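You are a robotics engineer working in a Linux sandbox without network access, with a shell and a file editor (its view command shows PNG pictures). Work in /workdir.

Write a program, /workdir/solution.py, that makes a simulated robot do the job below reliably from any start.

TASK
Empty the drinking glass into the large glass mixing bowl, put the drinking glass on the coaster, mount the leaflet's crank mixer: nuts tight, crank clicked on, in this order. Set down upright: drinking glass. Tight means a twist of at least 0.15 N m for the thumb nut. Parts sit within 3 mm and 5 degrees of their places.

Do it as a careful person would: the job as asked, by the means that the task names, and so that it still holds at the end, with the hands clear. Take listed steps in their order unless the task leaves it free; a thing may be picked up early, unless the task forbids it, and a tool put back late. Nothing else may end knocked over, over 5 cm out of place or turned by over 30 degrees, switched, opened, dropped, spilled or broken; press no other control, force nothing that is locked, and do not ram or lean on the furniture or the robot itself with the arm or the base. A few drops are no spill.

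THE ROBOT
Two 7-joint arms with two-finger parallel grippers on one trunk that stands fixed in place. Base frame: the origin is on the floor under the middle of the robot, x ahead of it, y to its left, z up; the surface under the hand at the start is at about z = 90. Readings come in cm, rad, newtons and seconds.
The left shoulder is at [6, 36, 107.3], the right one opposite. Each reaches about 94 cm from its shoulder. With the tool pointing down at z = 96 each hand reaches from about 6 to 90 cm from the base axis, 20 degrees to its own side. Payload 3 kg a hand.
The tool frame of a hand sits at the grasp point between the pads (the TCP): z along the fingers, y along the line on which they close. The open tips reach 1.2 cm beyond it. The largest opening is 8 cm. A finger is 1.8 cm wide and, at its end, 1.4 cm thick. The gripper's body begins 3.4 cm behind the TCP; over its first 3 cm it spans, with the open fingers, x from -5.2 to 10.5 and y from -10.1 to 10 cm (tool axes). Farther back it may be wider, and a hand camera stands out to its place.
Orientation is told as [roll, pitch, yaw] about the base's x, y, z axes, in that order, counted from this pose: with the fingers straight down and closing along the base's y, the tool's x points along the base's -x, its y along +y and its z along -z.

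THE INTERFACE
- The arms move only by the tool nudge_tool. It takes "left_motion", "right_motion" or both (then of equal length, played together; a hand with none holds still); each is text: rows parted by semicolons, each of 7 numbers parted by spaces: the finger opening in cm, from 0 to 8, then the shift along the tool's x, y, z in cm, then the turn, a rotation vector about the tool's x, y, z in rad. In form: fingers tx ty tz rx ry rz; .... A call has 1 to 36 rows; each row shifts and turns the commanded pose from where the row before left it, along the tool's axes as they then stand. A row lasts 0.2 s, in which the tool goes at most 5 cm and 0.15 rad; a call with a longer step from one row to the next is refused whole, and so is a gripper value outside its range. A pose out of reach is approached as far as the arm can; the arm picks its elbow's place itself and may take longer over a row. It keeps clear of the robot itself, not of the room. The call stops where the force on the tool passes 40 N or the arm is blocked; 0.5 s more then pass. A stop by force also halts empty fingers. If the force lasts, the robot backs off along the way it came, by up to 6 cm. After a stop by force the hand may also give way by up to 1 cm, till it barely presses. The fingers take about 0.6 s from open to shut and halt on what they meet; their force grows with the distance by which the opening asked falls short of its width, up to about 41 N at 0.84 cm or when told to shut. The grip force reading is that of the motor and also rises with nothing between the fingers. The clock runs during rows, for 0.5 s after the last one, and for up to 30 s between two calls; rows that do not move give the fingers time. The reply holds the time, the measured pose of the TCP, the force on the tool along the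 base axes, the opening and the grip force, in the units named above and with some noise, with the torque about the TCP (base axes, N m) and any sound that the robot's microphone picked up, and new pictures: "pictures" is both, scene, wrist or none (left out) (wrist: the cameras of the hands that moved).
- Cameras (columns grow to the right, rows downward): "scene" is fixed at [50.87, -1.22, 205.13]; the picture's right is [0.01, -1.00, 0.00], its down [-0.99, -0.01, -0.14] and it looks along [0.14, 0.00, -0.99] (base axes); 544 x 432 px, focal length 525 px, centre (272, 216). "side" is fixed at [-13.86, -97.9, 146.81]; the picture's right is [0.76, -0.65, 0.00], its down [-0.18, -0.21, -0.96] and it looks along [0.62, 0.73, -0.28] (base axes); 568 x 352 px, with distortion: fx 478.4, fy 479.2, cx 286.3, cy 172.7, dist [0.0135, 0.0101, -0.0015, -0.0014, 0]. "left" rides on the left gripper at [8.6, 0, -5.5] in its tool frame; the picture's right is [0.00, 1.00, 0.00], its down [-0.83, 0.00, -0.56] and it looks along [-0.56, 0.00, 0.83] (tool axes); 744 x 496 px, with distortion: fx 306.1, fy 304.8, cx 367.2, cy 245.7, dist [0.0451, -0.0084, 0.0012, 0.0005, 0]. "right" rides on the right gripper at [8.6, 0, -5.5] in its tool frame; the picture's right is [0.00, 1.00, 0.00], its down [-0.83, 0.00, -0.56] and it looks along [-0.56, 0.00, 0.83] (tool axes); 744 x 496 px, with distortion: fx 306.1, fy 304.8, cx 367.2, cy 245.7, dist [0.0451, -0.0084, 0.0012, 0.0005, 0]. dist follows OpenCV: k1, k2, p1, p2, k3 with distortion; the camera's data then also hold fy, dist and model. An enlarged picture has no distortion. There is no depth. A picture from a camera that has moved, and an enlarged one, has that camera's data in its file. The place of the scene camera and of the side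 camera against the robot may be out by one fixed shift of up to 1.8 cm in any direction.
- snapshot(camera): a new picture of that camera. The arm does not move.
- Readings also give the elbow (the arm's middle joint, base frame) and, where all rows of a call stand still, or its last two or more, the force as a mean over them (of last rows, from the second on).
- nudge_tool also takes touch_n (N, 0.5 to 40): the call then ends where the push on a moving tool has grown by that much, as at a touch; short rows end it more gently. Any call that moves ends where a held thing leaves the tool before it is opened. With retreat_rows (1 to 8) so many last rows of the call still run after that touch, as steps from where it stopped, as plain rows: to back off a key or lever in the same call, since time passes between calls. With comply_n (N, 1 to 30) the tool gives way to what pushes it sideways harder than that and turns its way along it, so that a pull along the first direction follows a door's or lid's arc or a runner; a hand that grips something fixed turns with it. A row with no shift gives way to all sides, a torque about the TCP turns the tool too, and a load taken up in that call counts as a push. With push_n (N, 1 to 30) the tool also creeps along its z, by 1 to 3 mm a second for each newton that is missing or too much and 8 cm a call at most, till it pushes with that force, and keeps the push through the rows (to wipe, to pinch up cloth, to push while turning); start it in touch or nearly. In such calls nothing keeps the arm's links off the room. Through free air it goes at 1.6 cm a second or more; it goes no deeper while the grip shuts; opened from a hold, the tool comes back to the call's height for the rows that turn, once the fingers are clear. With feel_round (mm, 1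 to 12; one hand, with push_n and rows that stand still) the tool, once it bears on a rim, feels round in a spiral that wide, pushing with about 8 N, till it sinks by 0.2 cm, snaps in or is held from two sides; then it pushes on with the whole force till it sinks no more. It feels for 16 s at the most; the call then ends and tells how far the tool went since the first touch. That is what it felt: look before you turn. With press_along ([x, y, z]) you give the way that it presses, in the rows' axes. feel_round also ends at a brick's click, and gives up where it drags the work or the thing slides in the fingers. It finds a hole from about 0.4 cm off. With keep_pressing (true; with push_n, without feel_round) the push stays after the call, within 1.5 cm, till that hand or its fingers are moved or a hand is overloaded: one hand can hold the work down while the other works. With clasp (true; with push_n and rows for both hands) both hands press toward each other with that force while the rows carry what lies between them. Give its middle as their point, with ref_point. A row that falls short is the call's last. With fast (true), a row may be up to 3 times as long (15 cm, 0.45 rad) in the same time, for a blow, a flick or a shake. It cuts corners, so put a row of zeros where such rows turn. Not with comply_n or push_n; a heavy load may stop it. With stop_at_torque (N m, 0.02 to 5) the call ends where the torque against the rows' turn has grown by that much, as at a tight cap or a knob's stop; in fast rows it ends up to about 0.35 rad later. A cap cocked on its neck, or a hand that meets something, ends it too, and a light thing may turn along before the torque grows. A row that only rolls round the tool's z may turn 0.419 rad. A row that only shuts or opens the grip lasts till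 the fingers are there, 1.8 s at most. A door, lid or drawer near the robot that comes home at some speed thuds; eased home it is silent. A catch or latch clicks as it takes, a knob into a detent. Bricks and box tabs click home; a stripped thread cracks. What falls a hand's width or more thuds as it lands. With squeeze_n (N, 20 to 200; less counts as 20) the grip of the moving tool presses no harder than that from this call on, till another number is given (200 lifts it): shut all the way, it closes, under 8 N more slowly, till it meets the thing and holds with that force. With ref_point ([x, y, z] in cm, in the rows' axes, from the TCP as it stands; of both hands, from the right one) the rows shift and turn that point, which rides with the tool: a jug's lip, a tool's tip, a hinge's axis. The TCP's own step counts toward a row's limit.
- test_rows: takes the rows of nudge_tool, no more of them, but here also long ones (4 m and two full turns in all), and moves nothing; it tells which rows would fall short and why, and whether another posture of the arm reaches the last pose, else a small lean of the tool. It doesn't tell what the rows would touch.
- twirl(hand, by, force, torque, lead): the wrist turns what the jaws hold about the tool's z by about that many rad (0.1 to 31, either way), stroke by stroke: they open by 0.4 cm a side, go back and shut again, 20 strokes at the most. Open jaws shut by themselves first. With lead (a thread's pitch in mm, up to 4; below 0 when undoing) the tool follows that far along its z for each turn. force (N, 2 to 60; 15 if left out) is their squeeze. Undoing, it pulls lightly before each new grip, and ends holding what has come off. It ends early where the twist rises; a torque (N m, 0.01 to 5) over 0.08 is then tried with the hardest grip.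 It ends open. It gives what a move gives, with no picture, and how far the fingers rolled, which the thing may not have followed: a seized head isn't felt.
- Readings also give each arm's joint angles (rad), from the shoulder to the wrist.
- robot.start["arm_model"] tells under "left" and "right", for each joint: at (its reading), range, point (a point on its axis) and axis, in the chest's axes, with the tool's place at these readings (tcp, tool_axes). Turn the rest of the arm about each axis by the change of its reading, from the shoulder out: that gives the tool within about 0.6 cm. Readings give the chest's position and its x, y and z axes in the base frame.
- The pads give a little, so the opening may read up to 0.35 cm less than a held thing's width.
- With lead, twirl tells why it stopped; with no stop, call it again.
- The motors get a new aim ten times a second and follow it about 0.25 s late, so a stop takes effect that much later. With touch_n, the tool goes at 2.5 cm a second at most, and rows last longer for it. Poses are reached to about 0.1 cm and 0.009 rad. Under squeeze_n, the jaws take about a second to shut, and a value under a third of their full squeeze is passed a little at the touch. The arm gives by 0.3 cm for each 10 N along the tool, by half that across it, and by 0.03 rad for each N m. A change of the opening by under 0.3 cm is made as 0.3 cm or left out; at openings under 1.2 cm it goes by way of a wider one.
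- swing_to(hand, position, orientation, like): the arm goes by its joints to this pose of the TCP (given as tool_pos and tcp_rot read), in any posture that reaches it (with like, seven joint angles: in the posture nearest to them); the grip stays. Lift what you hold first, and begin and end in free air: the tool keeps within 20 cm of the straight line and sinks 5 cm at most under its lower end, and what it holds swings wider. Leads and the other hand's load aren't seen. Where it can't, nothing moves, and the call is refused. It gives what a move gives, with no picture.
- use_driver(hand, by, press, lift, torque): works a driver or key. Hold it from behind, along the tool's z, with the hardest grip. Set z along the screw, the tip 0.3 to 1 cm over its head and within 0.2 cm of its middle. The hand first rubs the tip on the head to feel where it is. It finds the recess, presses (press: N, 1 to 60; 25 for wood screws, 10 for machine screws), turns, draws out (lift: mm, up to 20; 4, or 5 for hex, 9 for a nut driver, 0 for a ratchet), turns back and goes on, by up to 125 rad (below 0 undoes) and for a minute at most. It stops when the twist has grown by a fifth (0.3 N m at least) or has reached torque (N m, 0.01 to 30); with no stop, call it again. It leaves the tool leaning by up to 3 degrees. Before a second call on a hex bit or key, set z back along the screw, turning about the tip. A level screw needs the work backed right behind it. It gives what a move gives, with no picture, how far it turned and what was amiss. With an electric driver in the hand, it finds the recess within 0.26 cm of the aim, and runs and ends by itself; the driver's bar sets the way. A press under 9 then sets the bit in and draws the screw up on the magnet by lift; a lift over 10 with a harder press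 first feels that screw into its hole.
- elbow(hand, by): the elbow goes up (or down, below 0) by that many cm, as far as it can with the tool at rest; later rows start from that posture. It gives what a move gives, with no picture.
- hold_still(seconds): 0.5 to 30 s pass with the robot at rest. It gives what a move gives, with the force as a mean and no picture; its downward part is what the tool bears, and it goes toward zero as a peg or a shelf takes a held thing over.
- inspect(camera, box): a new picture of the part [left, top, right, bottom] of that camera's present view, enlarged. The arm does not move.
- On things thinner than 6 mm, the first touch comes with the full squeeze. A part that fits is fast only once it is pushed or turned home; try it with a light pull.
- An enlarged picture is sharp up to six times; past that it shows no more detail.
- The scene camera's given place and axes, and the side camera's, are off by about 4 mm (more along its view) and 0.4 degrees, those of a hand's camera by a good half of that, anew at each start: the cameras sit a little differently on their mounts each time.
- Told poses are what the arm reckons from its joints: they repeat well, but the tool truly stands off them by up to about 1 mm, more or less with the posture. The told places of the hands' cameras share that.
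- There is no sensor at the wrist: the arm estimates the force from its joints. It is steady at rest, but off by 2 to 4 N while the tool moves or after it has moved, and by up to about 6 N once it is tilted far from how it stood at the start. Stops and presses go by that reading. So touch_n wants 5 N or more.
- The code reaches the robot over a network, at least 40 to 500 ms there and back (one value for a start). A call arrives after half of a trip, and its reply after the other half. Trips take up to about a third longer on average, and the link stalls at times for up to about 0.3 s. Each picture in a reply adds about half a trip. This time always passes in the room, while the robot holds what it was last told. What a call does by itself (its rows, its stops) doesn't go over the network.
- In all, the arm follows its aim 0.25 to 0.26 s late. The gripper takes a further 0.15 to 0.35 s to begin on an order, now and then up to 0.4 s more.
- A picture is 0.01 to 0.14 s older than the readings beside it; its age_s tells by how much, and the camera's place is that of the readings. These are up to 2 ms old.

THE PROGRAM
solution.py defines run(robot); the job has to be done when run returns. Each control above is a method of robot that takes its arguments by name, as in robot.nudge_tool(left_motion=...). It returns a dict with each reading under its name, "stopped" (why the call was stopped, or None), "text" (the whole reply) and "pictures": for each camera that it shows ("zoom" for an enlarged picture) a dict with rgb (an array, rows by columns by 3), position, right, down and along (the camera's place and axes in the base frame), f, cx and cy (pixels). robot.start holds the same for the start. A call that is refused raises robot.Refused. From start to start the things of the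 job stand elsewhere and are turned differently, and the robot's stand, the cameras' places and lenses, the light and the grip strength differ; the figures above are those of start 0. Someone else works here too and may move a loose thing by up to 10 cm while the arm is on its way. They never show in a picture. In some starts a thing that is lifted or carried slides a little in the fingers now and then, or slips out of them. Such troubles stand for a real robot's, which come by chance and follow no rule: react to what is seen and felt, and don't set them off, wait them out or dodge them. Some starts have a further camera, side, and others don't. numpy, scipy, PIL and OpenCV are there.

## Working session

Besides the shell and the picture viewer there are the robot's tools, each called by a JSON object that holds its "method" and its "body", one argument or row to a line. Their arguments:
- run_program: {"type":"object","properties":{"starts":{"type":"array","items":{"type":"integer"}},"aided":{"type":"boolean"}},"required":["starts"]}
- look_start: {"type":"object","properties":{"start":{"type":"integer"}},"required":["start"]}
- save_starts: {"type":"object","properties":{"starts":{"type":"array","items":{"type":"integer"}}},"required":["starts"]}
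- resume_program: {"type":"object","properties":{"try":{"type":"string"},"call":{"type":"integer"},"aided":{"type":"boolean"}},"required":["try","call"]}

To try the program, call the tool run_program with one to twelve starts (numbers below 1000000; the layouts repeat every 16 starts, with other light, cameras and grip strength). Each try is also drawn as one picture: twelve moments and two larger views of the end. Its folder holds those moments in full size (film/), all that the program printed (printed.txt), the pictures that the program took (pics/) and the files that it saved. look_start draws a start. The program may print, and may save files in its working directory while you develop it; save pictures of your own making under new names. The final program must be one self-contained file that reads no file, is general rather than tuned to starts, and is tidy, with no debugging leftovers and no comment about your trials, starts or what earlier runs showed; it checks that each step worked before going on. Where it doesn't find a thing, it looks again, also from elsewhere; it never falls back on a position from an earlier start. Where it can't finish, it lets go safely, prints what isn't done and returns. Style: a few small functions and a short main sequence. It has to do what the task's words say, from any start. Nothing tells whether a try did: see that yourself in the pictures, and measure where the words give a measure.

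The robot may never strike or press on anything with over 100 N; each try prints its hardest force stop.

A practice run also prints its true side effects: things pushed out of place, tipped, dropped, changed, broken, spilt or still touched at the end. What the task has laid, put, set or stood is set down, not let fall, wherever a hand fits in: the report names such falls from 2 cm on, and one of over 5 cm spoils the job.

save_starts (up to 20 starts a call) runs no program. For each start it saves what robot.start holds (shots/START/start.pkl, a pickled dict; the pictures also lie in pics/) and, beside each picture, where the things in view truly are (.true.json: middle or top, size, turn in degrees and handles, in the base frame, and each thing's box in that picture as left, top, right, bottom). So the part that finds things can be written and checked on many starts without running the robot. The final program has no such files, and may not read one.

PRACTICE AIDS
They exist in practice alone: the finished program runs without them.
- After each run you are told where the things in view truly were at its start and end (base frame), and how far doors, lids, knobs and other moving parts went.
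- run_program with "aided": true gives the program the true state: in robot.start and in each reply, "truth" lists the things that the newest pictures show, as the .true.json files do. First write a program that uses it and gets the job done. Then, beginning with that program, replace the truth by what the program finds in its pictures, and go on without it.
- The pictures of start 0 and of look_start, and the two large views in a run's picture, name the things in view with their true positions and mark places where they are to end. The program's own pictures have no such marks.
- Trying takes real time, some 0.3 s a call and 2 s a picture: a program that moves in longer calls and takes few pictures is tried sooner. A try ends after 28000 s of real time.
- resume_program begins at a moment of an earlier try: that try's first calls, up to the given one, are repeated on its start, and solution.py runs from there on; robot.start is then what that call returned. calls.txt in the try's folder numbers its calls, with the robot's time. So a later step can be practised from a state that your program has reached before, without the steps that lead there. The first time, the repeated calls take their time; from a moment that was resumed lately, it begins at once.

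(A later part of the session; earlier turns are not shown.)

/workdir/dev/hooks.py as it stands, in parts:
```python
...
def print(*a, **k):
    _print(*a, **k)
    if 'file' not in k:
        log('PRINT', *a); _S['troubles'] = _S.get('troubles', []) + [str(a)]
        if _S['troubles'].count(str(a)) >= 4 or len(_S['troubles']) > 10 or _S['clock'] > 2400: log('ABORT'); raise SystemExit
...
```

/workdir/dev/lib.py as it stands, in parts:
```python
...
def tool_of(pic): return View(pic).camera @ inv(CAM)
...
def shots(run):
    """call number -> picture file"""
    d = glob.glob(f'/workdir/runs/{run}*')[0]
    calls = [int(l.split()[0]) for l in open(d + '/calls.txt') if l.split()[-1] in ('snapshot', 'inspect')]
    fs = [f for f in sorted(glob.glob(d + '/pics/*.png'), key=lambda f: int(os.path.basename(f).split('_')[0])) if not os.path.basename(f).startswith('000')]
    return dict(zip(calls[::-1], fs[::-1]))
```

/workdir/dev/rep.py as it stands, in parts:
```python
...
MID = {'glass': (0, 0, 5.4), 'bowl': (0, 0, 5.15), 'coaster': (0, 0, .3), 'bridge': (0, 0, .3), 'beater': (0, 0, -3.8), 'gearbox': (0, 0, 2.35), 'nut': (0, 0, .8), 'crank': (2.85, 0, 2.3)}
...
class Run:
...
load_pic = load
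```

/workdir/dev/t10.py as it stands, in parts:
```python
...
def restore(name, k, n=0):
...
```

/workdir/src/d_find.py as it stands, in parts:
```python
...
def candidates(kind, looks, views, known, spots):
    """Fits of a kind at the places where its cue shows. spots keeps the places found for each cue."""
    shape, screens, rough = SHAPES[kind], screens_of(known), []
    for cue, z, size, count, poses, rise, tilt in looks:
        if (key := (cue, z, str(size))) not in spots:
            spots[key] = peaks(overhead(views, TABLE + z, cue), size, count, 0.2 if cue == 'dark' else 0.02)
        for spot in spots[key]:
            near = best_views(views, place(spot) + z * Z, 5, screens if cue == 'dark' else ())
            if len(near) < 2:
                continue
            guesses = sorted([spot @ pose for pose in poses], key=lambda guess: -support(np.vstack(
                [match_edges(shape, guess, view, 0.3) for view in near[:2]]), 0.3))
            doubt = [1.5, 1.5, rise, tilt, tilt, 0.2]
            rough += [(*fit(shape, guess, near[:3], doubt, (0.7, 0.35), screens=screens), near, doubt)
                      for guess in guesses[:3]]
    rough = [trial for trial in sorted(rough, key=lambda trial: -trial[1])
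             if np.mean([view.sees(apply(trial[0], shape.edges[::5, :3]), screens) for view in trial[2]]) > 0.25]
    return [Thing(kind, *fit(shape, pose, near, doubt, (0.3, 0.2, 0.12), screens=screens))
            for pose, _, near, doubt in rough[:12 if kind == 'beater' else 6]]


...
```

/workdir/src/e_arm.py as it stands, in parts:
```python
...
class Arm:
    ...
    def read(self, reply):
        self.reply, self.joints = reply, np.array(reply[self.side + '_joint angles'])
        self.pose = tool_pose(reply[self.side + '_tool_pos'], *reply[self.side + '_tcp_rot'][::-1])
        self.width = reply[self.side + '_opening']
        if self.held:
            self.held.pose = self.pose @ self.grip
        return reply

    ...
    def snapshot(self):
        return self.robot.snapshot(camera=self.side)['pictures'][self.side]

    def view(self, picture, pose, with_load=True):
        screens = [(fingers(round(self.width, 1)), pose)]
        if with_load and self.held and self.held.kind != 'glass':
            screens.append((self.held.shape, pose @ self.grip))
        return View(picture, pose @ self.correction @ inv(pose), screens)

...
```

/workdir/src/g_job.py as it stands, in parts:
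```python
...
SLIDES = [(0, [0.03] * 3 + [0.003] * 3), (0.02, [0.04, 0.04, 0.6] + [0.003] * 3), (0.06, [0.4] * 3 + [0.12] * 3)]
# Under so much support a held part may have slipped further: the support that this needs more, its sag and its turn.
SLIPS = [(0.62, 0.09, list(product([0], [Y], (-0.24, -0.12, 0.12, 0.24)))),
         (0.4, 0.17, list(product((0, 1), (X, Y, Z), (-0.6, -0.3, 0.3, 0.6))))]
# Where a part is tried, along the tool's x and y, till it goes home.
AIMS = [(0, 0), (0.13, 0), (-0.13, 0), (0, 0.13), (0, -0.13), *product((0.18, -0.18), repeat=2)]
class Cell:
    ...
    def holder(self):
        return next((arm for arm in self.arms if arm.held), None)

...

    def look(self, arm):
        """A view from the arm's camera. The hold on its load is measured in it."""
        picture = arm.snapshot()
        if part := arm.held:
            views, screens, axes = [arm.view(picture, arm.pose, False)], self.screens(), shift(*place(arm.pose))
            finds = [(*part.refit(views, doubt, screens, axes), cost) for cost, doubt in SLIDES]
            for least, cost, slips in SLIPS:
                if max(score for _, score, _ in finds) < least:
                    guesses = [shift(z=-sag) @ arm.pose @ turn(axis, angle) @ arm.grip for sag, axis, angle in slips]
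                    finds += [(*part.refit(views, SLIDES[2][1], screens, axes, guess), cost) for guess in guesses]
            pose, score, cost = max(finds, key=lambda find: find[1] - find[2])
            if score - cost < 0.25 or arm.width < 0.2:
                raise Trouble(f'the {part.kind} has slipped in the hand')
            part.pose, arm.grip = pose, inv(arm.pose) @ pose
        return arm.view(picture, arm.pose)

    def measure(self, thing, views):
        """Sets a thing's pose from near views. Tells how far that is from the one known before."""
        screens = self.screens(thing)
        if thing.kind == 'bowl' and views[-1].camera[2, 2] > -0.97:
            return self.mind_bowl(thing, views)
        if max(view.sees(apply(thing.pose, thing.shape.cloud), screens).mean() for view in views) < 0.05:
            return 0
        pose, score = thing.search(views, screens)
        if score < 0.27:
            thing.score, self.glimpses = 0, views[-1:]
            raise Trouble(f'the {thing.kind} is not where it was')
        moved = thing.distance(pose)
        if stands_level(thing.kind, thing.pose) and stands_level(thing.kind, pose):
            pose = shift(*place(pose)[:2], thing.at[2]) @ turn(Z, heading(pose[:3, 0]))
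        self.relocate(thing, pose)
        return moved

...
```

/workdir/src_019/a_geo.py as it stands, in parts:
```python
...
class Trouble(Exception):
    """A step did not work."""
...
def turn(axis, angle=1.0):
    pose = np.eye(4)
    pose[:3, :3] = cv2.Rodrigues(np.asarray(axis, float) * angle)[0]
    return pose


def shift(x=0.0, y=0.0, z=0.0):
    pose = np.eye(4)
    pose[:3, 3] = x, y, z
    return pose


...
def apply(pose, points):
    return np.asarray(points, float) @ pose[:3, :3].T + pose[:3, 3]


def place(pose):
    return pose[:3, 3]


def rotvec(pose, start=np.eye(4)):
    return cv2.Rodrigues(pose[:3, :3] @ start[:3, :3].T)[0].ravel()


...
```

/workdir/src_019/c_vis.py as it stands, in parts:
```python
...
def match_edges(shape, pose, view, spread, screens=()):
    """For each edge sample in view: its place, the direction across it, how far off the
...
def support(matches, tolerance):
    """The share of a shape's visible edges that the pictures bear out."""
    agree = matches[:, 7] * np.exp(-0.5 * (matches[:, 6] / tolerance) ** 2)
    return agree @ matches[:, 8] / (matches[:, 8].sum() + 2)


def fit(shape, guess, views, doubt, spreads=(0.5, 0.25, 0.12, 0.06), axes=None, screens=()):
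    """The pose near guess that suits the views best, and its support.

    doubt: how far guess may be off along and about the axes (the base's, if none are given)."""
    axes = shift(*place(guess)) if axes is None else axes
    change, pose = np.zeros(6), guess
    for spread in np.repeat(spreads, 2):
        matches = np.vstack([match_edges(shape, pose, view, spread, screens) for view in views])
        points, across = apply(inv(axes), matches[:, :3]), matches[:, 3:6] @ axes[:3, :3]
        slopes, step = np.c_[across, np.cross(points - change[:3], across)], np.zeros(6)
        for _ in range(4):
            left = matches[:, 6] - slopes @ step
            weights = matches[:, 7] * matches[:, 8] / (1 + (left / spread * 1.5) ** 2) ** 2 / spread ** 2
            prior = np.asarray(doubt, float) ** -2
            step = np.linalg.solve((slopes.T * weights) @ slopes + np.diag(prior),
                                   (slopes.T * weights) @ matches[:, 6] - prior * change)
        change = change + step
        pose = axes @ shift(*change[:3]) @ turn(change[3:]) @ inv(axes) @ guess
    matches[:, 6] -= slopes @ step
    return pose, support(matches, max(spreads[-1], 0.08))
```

```bash
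cd /workdir; python - <<'E'
def sub(f, a, b):
    s = open(f).read(); assert s.count(a) == 1, (f, a, s.count(a)); open(f, 'w').write(s.replace(a, b))
g = 'src/g_job.py'
s = open(g).read()
a = s[s.index("# Under so much support"):s.index("# Where a part is tried")]
sub(g, a, """# Larger slips: out of the fingers and about their line, or down and about any axis of the tool.
PIVOTS = [turn(Y, angle / 10) @ shift(z=out) for angle, out in product(range(-11, 12), np.arange(0, 3, 0.4))]
TWISTS = [(shift(z=-sag), turn(axis, angle)) for sag, axis, angle in product((0, 1), (X, Y, Z), (-0.6, -0.3, 0.3, 0.6))]
""")
s = open(g).read()
a = s[s.index("    def look(self, arm):"):s.index("    def measure(self, thing, views):")]
sub(g, a, '''    def look(self, arm):
        """A view from the arm's camera. The hold on its load is measured in it."""
        picture = arm.snapshot()
        if arm.held:
            self.measure_hold(arm, arm.view(picture, arm.pose, False))
        return arm.view(picture, arm.pose)

    def measure_hold(self, arm, view):
        def refit(cost, doubt, guess=None):
            return *part.refit([view], doubt, screens, shift(*place(arm.pose)), guess), cost
        part, screens = arm.held, self.screens()
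        finds = [refit(*slide) for slide in SLIDES]
        if max(score for _, score, _ in finds) < 0.62:
            guesses = likeliest(part.shape, [arm.pose @ pivot @ arm.grip for pivot in PIVOTS], [view])
            finds += [refit(0.1, SLIDES[2][1], guess) for guess in guesses[:5]]
        if max(score for _, score, _ in finds) < 0.4:
            finds += [refit(0.17, SLIDES[2][1], sag @ arm.pose @ twist @ arm.grip) for sag, twist in TWISTS]
        pose, score, cost = max(finds, key=lambda find: find[1] - find[2])
        if score - cost < 0.25 or arm.width < 0.2:
            raise Trouble(f'the {part.kind} has slipped in the hand')
        part.pose, arm.grip = pose, inv(arm.pose) @ pose

''')
sub('src/c_vis.py', "def fit(shape, guess", '''def likeliest(shape, guesses, views):
    """The guessed poses, those first that the views roughly bear out."""
    return sorted(guesses, key=lambda guess: -support(np.vstack([match_edges(shape, guess, view, 0.3) for view in views]), 0.3))


def fit(shape, guess''')
sub('src/d_find.py', """            guesses = sorted([spot @ pose for pose in poses], key=lambda guess: -support(np.vstack(
                [match_edges(shape, guess, view, 0.3) for view in near[:2]]), 0.3))
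""", """            guesses = likeliest(shape, [spot @ pose for pose in poses], near[:2])
""")
E
cat > dev/t13.py <<'E'
from t10 import *
c = restore('024_start28', 1); arm = c.holder(); part = arm.held
for name, calls in (('024_start28', (44, 47, 55, 58)), ('024_start32', (44, 47, 55, 57))):
    c = restore(name, 1); arm = c.holder(); part = arm.held; R = Run(name)
    r0 = next(r for r in R.rec if r['call'] == 42); arm.grip = inv(R.view(42).tool) @ r0['est']; g0 = arm.grip
    for call in calls:
        p = load_pic(R.shots[call]); arm.pose = tool_of(p); arm.snapshot = lambda: p; t0 = time.time(); arm.width = 7.9
        part.pose = arm.pose @ arm.grip; c.look(arm)
        r = [r for r in R.rec if r['call'] == call and r['how'] == 'held']
        ch = arm.grip @ inv(g0)
        print(call, 'err', r and apply(part.pose, MID['glass']) - apply(r[0]['true'], MID['glass']), 'turn', np.degrees(rotvec(ch)).round(1), 'TCP in glass', place(inv(arm.grip)).round(2), '%.2f' % part.refit([arm.view(p, arm.pose, False)], SLIDES[0][1], c.screens(), shift(*place(arm.pose)))[1], '%.1fs' % (time.time() - t0))
E
cd dev; OMP_NUM_THREADS=1 python t13.py
```

```text
44 err [ 0.137 -0.123 -0.041] turn [ 1.  -0.2  0. ] TCP in glass [ 0.1   0.05 10.14] 0.45 1.0s
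47 err [ 0.067  0.013 -0.107] turn [ 1.  -0.2  0. ] TCP in glass [ 0.09  0.05 10.14] 0.40 0.9s
55 err [ 0.041 -0.035 -0.089] turn [ 1.  -0.2  0. ] TCP in glass [ 0.1   0.05 10.14] 0.38 1.7s
58 err [ 0.079 -0.084 -0.091] turn [ 1.  -0.2  0. ] TCP in glass [ 0.1   0.05 10.14] 0.38 2.0s
44 err [-0.034  0.015  0.008] turn [ 0. -0. -0.] TCP in glass [ 0.   -0.14  8.  ] 0.59 1.0s
47 err [-0.194 -0.218 -0.065] turn [0. 0. 0.] TCP in glass [ 0.   -0.15  8.  ] 0.38 2.2sTraceback (most recent call last):
  File "/workdir/dev/t13.py", line 8, in <module>
    part.pose = arm.pose @ arm.grip; c.look(arm)
                                     ~~~~~~^^^^^
  File "solution", line 1106, in look
  File "solution", line 1121, in measure_hold
lib.Trouble: the glass has slipped in the hand
```

```bash
cd /workdir && wc -l src/*.py && cat src/a_geo.py src/b_shapes.py src/c_vis.py
```

```text
  164 src/a_geo.py
   79 src/b_shapes.py
  108 src/c_vis.py
  241 src/d_find.py
  144 src/e_arm.py
  251 src/f_plan.py
  385 src/g_job.py
  175 src/h_main.py
 1547 total
"""Pours the glass into the bowl, sets it on the coaster and mounts the crank mixer.

Lengths are in cm and angles in rad. A pose is a 4 x 4 matrix in the base frame.
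Things are found by fitting their shapes to the pictures of the hand cameras.
"""
from collections import namedtuple
from functools import lru_cache
from itertools import accumulate, product

import cv2
import numpy as np
from numpy import cos, pi, radians, sin
from numpy.linalg import inv, norm
from scipy.spatial import ConvexHull, cKDTree

TABLE = 90.0
X, Y, Z = np.eye(3)


class Trouble(Exception):
    """A step did not work."""


# ---------------------------------------------------------------- poses

def turn(axis, angle=1.0):
    pose = np.eye(4)
    pose[:3, :3] = cv2.Rodrigues(np.asarray(axis, float) * angle)[0]
    return pose


def shift(x=0.0, y=0.0, z=0.0):
    pose = np.eye(4)
    pose[:3, 3] = x, y, z
    return pose


def frame(axes, origin):
    return np.r_[np.transpose([*axes, origin]), [[0, 0, 0, 1]]]


def about(point, pose):
    return shift(*point) @ pose @ shift(*-np.asarray(point, float))


def apply(pose, points):
    return np.asarray(points, float) @ pose[:3, :3].T + pose[:3, 3]


def place(pose):
    return pose[:3, 3]


def rotvec(pose, start=np.eye(4)):
    return cv2.Rodrigues(pose[:3, :3] @ start[:3, :3].T)[0].ravel()


def heading(vector):
    return np.arctan2(vector[1], vector[0])


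def unit(vectors):
    return vectors / (norm(vectors, axis=-1, keepdims=True) + 1e-12)


def tool_pose(position, yaw=0.0, pitch=0.0, roll=0.0):
    return shift(*position) @ turn(Z, yaw) @ turn(Y, pitch) @ turn(X, roll) @ turn(Y, pi)


def between(start, end, step, angle):
    """Poses on the straight way from start (left out) to end."""
    way, spin = place(end) - place(start), rotvec(end, start)
    count = int(max(norm(way) / step, norm(spin) / angle)) + 1
    return [shift(*way * t) @ about(place(start), turn(spin, t)) @ start for t in np.arange(1, count + 1) / count]


# ---------------------------------------------------------------- shapes

def circle(radius, z, x=0.0, y=0.0, count=24, start=0.0, end=2 * pi):
    angles = np.linspace(start, end, count, endpoint=end - start < 6)
    return np.c_[x + radius * cos(angles), y + radius * sin(angles), np.full(count, z)]


def lathe(*profile, x=0.0, y=0.0, count=24):
    return np.vstack([circle(radius, z, x, y, count) for radius, z in profile])


def box(xs, ys, zs):
    xs, ys, zs = [(-v, v) if np.isscalar(v) else v for v in (xs, ys, zs)]
    return np.array(list(product(xs, ys, zs)), float)


def hull_edges(points, spacing):
    """Face planes of a convex piece, and samples of its edges: point, tangent, both normals, length."""
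    hull = ConvexHull(points)
    samples = []
    for face, corners in enumerate(hull.simplices):
        for k, other in enumerate(hull.neighbors[face]):
            first, second = hull.equations[[face, other], :3]
            if face < other and first @ second < 0.99999:
                a, b = points[np.delete(corners, k)]
                count = int(norm(b - a) / spacing) + 1
                samples += [[*a + (b - a) * (i + 0.5) / count, *unit(b - a), *first, *second, norm(b - a) / count]
                            for i in range(count)]
    return np.unique(hull.equations.round(5), axis=0), np.array(samples)


def loop_edges(loop, normal=Z):
    """Samples of a closed line on a face."""
    sides = np.roll(loop, -1, 0) - loop
    normals = np.tile(normal, (len(loop), 2))
    return np.c_[loop + sides / 2, unit(sides), normals, norm(sides, axis=1)]


PLAIN, DARK, RED, RIM, HIDDEN = range(5)


class Shape:
    """Convex pieces and lines on them, each with its tone, and further points that are in the way."""

    def __init__(self, pieces=(), lines=(), bulk=(), spacing=0.3):
        self.solids, samples, tones, sharp = [], [np.zeros((0, 13))], [], []
        for tone, points in pieces:
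            planes, edges = hull_edges(points, spacing)
            middle = points.mean(0)
            self.solids.append((planes, middle, norm(points - middle, axis=1).max()))
            samples.append(edges)
            tones += [tone] * len(edges)
            sharp += list((edges[:, 6:9] * edges[:, 9:12]).sum(1) < 0.75)
        for tone, loop in lines:
            samples.append(loop_edges(loop))
            tones += [tone] * len(loop)
            sharp += [True] * len(loop)
        self.edges, self.tones, self.sharp = np.vstack(samples), np.array(tones), np.array(sharp, bool)
        self.corners = np.vstack([*[points for _, points in pieces], *bulk])
        cloud = np.vstack([self.edges[:, :3], *bulk])
        self.cloud = cloud[np.unique((cloud / 0.45).round(), axis=0, return_index=True)[1]]

    def distance(self, points, reach):
        """How near the points come to the pieces, up to reach."""
        for planes, middle, radius in self.solids:
            near = points[((points - middle) ** 2).sum(1) < (radius + reach) ** 2]
            if len(near):
                reach = min(reach, (near @ planes[:, :3].T + planes[:, 3]).max(1).min())
        return reach

    def hides(self, points, eye, swell=-0.03):
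        """Which of the points lie behind a piece, as seen from eye."""
        hidden = np.zeros(len(points), bool)
        rays = points - eye
        for planes, middle, radius in self.solids:
            near = norm(np.cross(unit(rays), middle - eye), axis=1) < radius + 1
            slope = rays[near] @ planes[:, :3].T + 1e-9
            meet = (swell - planes[:, 3] - planes[:, :3] @ eye) / slope
            hidden[near] |= np.where(slope < 0, meet, 0).max(1) < np.where(slope > 0, meet, 1).min(1).clip(None, 1)
        return hidden

    def outline(self, eye):
        """Indices of the edge samples seen from eye, and which of them lie on the silhouette."""
        rays = eye - self.edges[:, :3]
        first, second = (rays * self.edges[:, 6:9]).sum(1) > 0, (rays * self.edges[:, 9:12]).sum(1) > 0
        seen = np.flatnonzero(((first != second) | (first & self.sharp) | (self.tones == RIM)) & (self.tones != HIDDEN))
        seen = seen[~self.hides(self.edges[seen, :3], eye)]
        return seen, (first != second)[seen]


def both_ends(items):
    return items + [(tone, points * [-1, -1, 1]) for tone, points in items]


def arc_piece(inner, outer, low, high, start, end):
    return np.vstack([circle(r, z, count=3, start=start, end=end) for r in (inner, outer) for z in (low, high)])


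def bowl_shape(radius, rim, height):
    wall = [circle(radius * np.interp(z / height, [0, 0.15, 0.3, 0.5, 0.75, 1], [0.45, 0.62, 0.75, 0.87, 0.96, 1]), z,
                   count=120) for z in np.linspace(0, height, 14)]
    return Shape(lines=[(RIM, circle(rim, height - 0.15, count=120))], bulk=wall)


def board_shape(length, width, *pieces):
    top = list(product(np.arange(-length / 2, length / 2, 0.8), np.arange(-width / 2, width / 2, 0.8), [0.8]))
    return Shape([(PLAIN, box(length / 2, width / 2, (0, 0.8))), *pieces], bulk=[top], spacing=0.5)


def leaflet_shape():
    """A leaning sheet, known by its edges and by the first and the last of its pictures."""
    face = shift(-9.65) @ turn(Y, -pi / 3)
    prints = [circle(4.2, 0, 6.9, -15.1, 40), circle(4.45, 0, 0, 15.1, 40) * [0.78, 1, 1] + 19.5 * X]
    sheet = list(product(np.linspace(0, 30.6, 36), np.linspace(-21, 21, 50), [0]))
    return Shape([(PLAIN, apply(face, box((0.4, 30.6), 21, (-0.1, 0))))], [(PLAIN, apply(face, loop)) for loop in prints * 2],
                 [apply(face, sheet)], spacing=1)


STUD, HOLE = 8.2, 2.15

# Small features that matter are listed several times, to weigh more in a fit.
SHAPES = {
    'bridge': Shape(both_ends([(PLAIN, lathe((0.9, 0), (0.9, 0.6), x=STUD)),
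                               *[(PLAIN, lathe((0.3, 0.6), (0.3, 2.65), (0.2, 2.8), x=STUD, count=12))] * 6,
                               *[(HIDDEN, arc_piece(10.4, 12.2, -2.2, -0.4, a, a + 0.18)) for a in (-0.36, -0.18, 0, 0.18)]])
                    + [(PLAIN, box(10.8, 2.4, (-1, 0)))],
                    both_ends([(PLAIN, circle(1.575, 0, HOLE, count=36))])),
    'gearbox': Shape([(RED, box(9.6, 2, (0, 0.4))),
                      (RED, np.vstack([box(4.04 - inset, 2.07 - inset, (0.4, z))
                                       for inset, z in ((0, 2.6), (0.07, 2.82), (0.24, 2.95), (0.44, 2.97))])),
                      (PLAIN, lathe((1.1, 3), (1.1, 3.28))), (PLAIN, lathe((0.49, 3.28), (0.49, 4.55), (0.38, 4.7)))],
                     both_ends([(PLAIN, circle(0.39, 0.4, STUD, count=16))]) * 5),
    'beater': Shape([(DARK, lathe((1.88, 0), (1.88, 0.4))), (DARK, lathe((1.5, 0), (1.5, -0.85), (1.2, -1.4))),
                     (PLAIN, lathe((0.7, 0.4), (0.7, 1.85), (0.45, 2.1), count=16)),
                     (PLAIN, lathe((0.25, -1.4), (0.25, -3.85), count=12)),
                     (PLAIN, lathe((0.25, -3.85), (1.05, -5.5), (1.35, -6.9), (1.35, -8.1), (0.88, -9.2), (0.1, -9.6), count=16))]),
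    'nut': Shape([(DARK, lathe((1.33, 0.62), (1.33, 1.48), (1.24, 1.6))), (HIDDEN, lathe((0.7, 0), (0.7, 0.62), count=12))],
                 [(PLAIN, circle(0.32, 1.6, count=12))] * 3),
    'crank': Shape([(PLAIN, lathe((1.1, 0), (1.1, 1.9))), (PLAIN, box((0.85, 6.25), 0.65, (0, 1.1))),
                    (DARK, lathe((0.65, 1.1), (1.2, 3.3), (1.2, 4.05), (0.8, 4.6), x=5.6))]),
    'glass': Shape([(HIDDEN, lathe((3, 0), (4.06, 10.6)))], [(RIM, circle(4.0, 10.8, count=72))]),
    'bowl': bowl_shape(11.4, 11.08, 10.3),
    'side bowl': bowl_shape(9.9, 9.7, 9.0),
    'coaster': Shape([(PLAIN, lathe((4.8, 0), (4.8, 0.6), count=48))]),
    'mixer board': board_shape(34, 23, (PLAIN, box((3.8, 15.8), (-8.4, -4), (10.7, 11.2))),
                               *[(PLAIN, box(0.27, 0.27, (0.8, 10.7)) + (9.8 + x, y - 6.2, 0))
                                 for x, y in product((-5.7, 5.7), (-1.9, 1.9))]),
    'crank board': board_shape(13, 15, *[(PLAIN, lathe((0.25, 0.8), (0.25, 1.6), x=-3.5, y=y, count=8)) for y in (-3.5, 3.5)]),
    'leaflet': leaflet_shape(),
}

PALM = Shape([(HIDDEN, points) for points in (
    np.r_[box(1.8, 9.6, (-3.4, -3.4)), box(2.1, 10.2, (-4.4, -10.7))], box((-5.2, -2), 1.6, (-8.4, -4.4)),
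    box((7.3, 10.9), 1.3, (-8.6, -4.9)), np.r_[box((2, 4), 0.8, (-10.7, -9)), box((8, 9), 0.8, (-8.6, -7))],
    lathe((4.6, -9.5), (4.6, -17), count=12), box(3, 9.5, (-16, -10.7)))], spacing=2)


@lru_cache
def fingers(opening):
    pad = box(0.9, (0, 1.35), (-0.6, 1.2))
    shank = np.r_[box(0.9, (0.7, 1.35), (-0.6, -0.6)), box(1.05, (0.7, 2.45), (-2.2, -3.4))]
    return Shape(both_ends([(HIDDEN, points + Y * opening / 2) for points in (pad, shank)]), spacing=2)


# The dark sides of the open pads that face the camera, without their ragged inner edges.
OPEN_PADS = Shape([(DARK, box((0.89, 0.9), (4.2 * side, 4.87 * side), (-0.56, 0.92))) for side in (1, -1)], spacing=0.05)
OPEN_PADS.tones[abs(OPEN_PADS.edges[:, 1]) < 4.25] = HIDDEN


# ---------------------------------------------------------------- pictures

class View:
    """A picture with its camera's pose and the things that may hide others in it."""

    def __init__(self, picture, correction=np.eye(4), screens=()):
        self.camera = correction @ frame([picture[key] for key in ('right', 'down', 'along')], picture['position'])
        self.eye = place(self.camera)
        self.focal = np.array([picture['f'], picture.get('fy', picture['f'])])
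        self.centre = np.array([picture['cx'], picture['cy']]) - 0.5
        self.lens = picture.get('dist', np.zeros(5))
        self.image = np.log(picture['rgb'].astype(np.float32) + 16)
        self.screens, self.layers = list(screens), {}

    def project(self, points):
        local = (points - self.eye) @ self.camera[:3, :3]
        x, y = np.moveaxis((local[..., :2] / np.maximum(local[..., 2:], 0.1)).clip(-2, 2), -1, 0)
        k1, k2, p1, p2, _ = self.lens
        r2 = x * x + y * y
        scale = 1 + k1 * r2 + k2 * r2 * r2 + 2 * (p1 * y + p2 * x)
        return (np.stack([x * scale + p2 * r2, y * scale + p1 * r2], -1) * self.focal + self.centre).astype(np.float32)

    def sees(self, points, screens=()):
        pixels = self.project(points)
        seen = ((pixels > 2) & (pixels < np.array(self.image.shape[1::-1]) - 3)).all(1)
        for shape, pose in [*self.screens, *screens]:
            seen[seen] = ~shape.hides(apply(inv(pose), points[seen]), apply(inv(pose), self.eye), 0.06)
        return seen

    def sample(self, pixels, level=0):
        """The log colours at the pixels, blurred over some 2 ** (level / 2) of them."""
        if level not in self.layers:
            self.layers[level] = cv2.GaussianBlur(self.image, None, 0.7 * 2 ** (level / 2))
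        return cv2.remap(self.layers[level], pixels, None, cv2.INTER_LINEAR, borderMode=cv2.BORDER_REPLICATE)


OFFSETS = np.arange(-13, 14)


def match_edges(shape, pose, view, spread, screens=()):
    """For each edge sample in view: its place, the direction across it, how far off the
    picture shows an edge, that edge's strength (0 to 1) and the length that the sample stands for."""
    index, on_outline = shape.outline(apply(inv(pose), view.eye))
    seen = view.sees(apply(pose, shape.edges[index, :3]), screens)
    edges, tones, on_outline = shape.edges[index[seen]], shape.tones[index[seen]], on_outline[seen]
    if len(edges) < 3:
        return np.zeros((0, 9))
    points, tangents = apply(pose, edges[:, :3]), edges[:, 3:6] @ pose[:3, :3].T
    rays = points - view.eye
    across = np.cross(unit(rays), tangents)
    lengths = edges[:, 12] * norm(across, axis=1)
    across = unit(across) * np.sign((across * ((edges[:, 6:9] + edges[:, 9:12]) @ pose[:3, :3].T)).sum(1) + 1e-9)[:, None]
    pixel = np.median(rays @ view.camera[:3, 2]) / view.focal[0]
    step = max(spread / 4, 0.6 * pixel, 0.05 * (tones == RIM).any())
    lines = points[:, None] + OFFSETS[:, None] * step * across[:, None]
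    level = int(max(0, 2 * np.log2(step / pixel / 0.7)))
    slide = 2 * step * tangents[:, None]
    before, after = view.sample(view.project(lines - slide), level), view.sample(view.project(lines + slide), level)
    colours = (before + after + view.sample(view.project(lines), level)) / 3
    change = colours[:, 4:] - colours[:, :-4]
    tone = np.where(on_outline | (tones == RIM), tones, PLAIN)[:, None]
    ridge = cv2.blur(colours.mean(2), (3, 1))
    ridge = cv2.morphologyEx(ridge, cv2.MORPH_BLACKHAT, np.ones((1, int(0.45 / step) * 2 + 3)))[:, 2:-2]
    response = np.select([tone == DARK, tone == RED, tone == RIM],
                         [change.mean(2), change[..., 1] - change[..., 0], cv2.blur(ridge, (int(0.15 / step) * 2 + 1, 1))],
                         norm(change, axis=2) / 1.7)
    left, middle, right = response[:, :-2], response[:, 1:-1], response[:, 2:]
    contrast = (middle - 0.5 * norm(after - before, axis=2)[:, 3:-3] / 1.7).clip(0)
    strength = np.where((middle > left) & (middle >= right), contrast ** 2, 0)
    strength /= strength + np.where(tone == PLAIN, 0.07, 0.2) ** 2
    offsets = step * (OFFSETS[3:-3] + ((left - right) / (2 * (left + right - 2 * middle) - 1e-9)).clip(-0.5, 0.5))
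    best = np.arange(len(points)), (strength * np.exp(-0.5 * (offsets / (6 * step)) ** 2)).argmax(1)
    return np.c_[points, across, offsets[best], strength[best], lengths]


def support(matches, tolerance):
    """The share of a shape's visible edges that the pictures bear out."""
    agree = matches[:, 7] * np.exp(-0.5 * (matches[:, 6] / tolerance) ** 2)
    return agree @ matches[:, 8] / (matches[:, 8].sum() + 2)


def likeliest(shape, guesses, views):
    """The guessed poses, those first that the views roughly bear out."""
    return sorted(guesses, key=lambda guess: -support(np.vstack([match_edges(shape, guess, view, 0.3) for view in views]), 0.3))


def fit(shape, guess, views, doubt, spreads=(0.5, 0.25, 0.12, 0.06), axes=None, screens=()):
    """The pose near guess that suits the views best, and its support.

    doubt: how far guess may be off along and about the axes (the base's, if none are given)."""
    axes = shift(*place(guess)) if axes is None else axes
    change, pose = np.zeros(6), guess
    for spread in np.repeat(spreads, 2):
        matches = np.vstack([match_edges(shape, pose, view, spread, screens) for view in views])
        points, across = apply(inv(axes), matches[:, :3]), matches[:, 3:6] @ axes[:3, :3]
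        slopes, step = np.c_[across, np.cross(points - change[:3], across)], np.zeros(6)
        for _ in range(4):
            left = matches[:, 6] - slopes @ step
            weights = matches[:, 7] * matches[:, 8] / (1 + (left / spread * 1.5) ** 2) ** 2 / spread ** 2
            prior = np.asarray(doubt, float) ** -2
            step = np.linalg.solve((slopes.T * weights) @ slopes + np.diag(prior),
                                   (slopes.T * weights) @ matches[:, 6] - prior * change)
        change = change + step
        pose = axes @ shift(*change[:3]) @ turn(change[3:]) @ inv(axes) @ guess
    matches[:, 6] -= slopes @ step
    return pose, support(matches, max(spreads[-1], 0.08))
```

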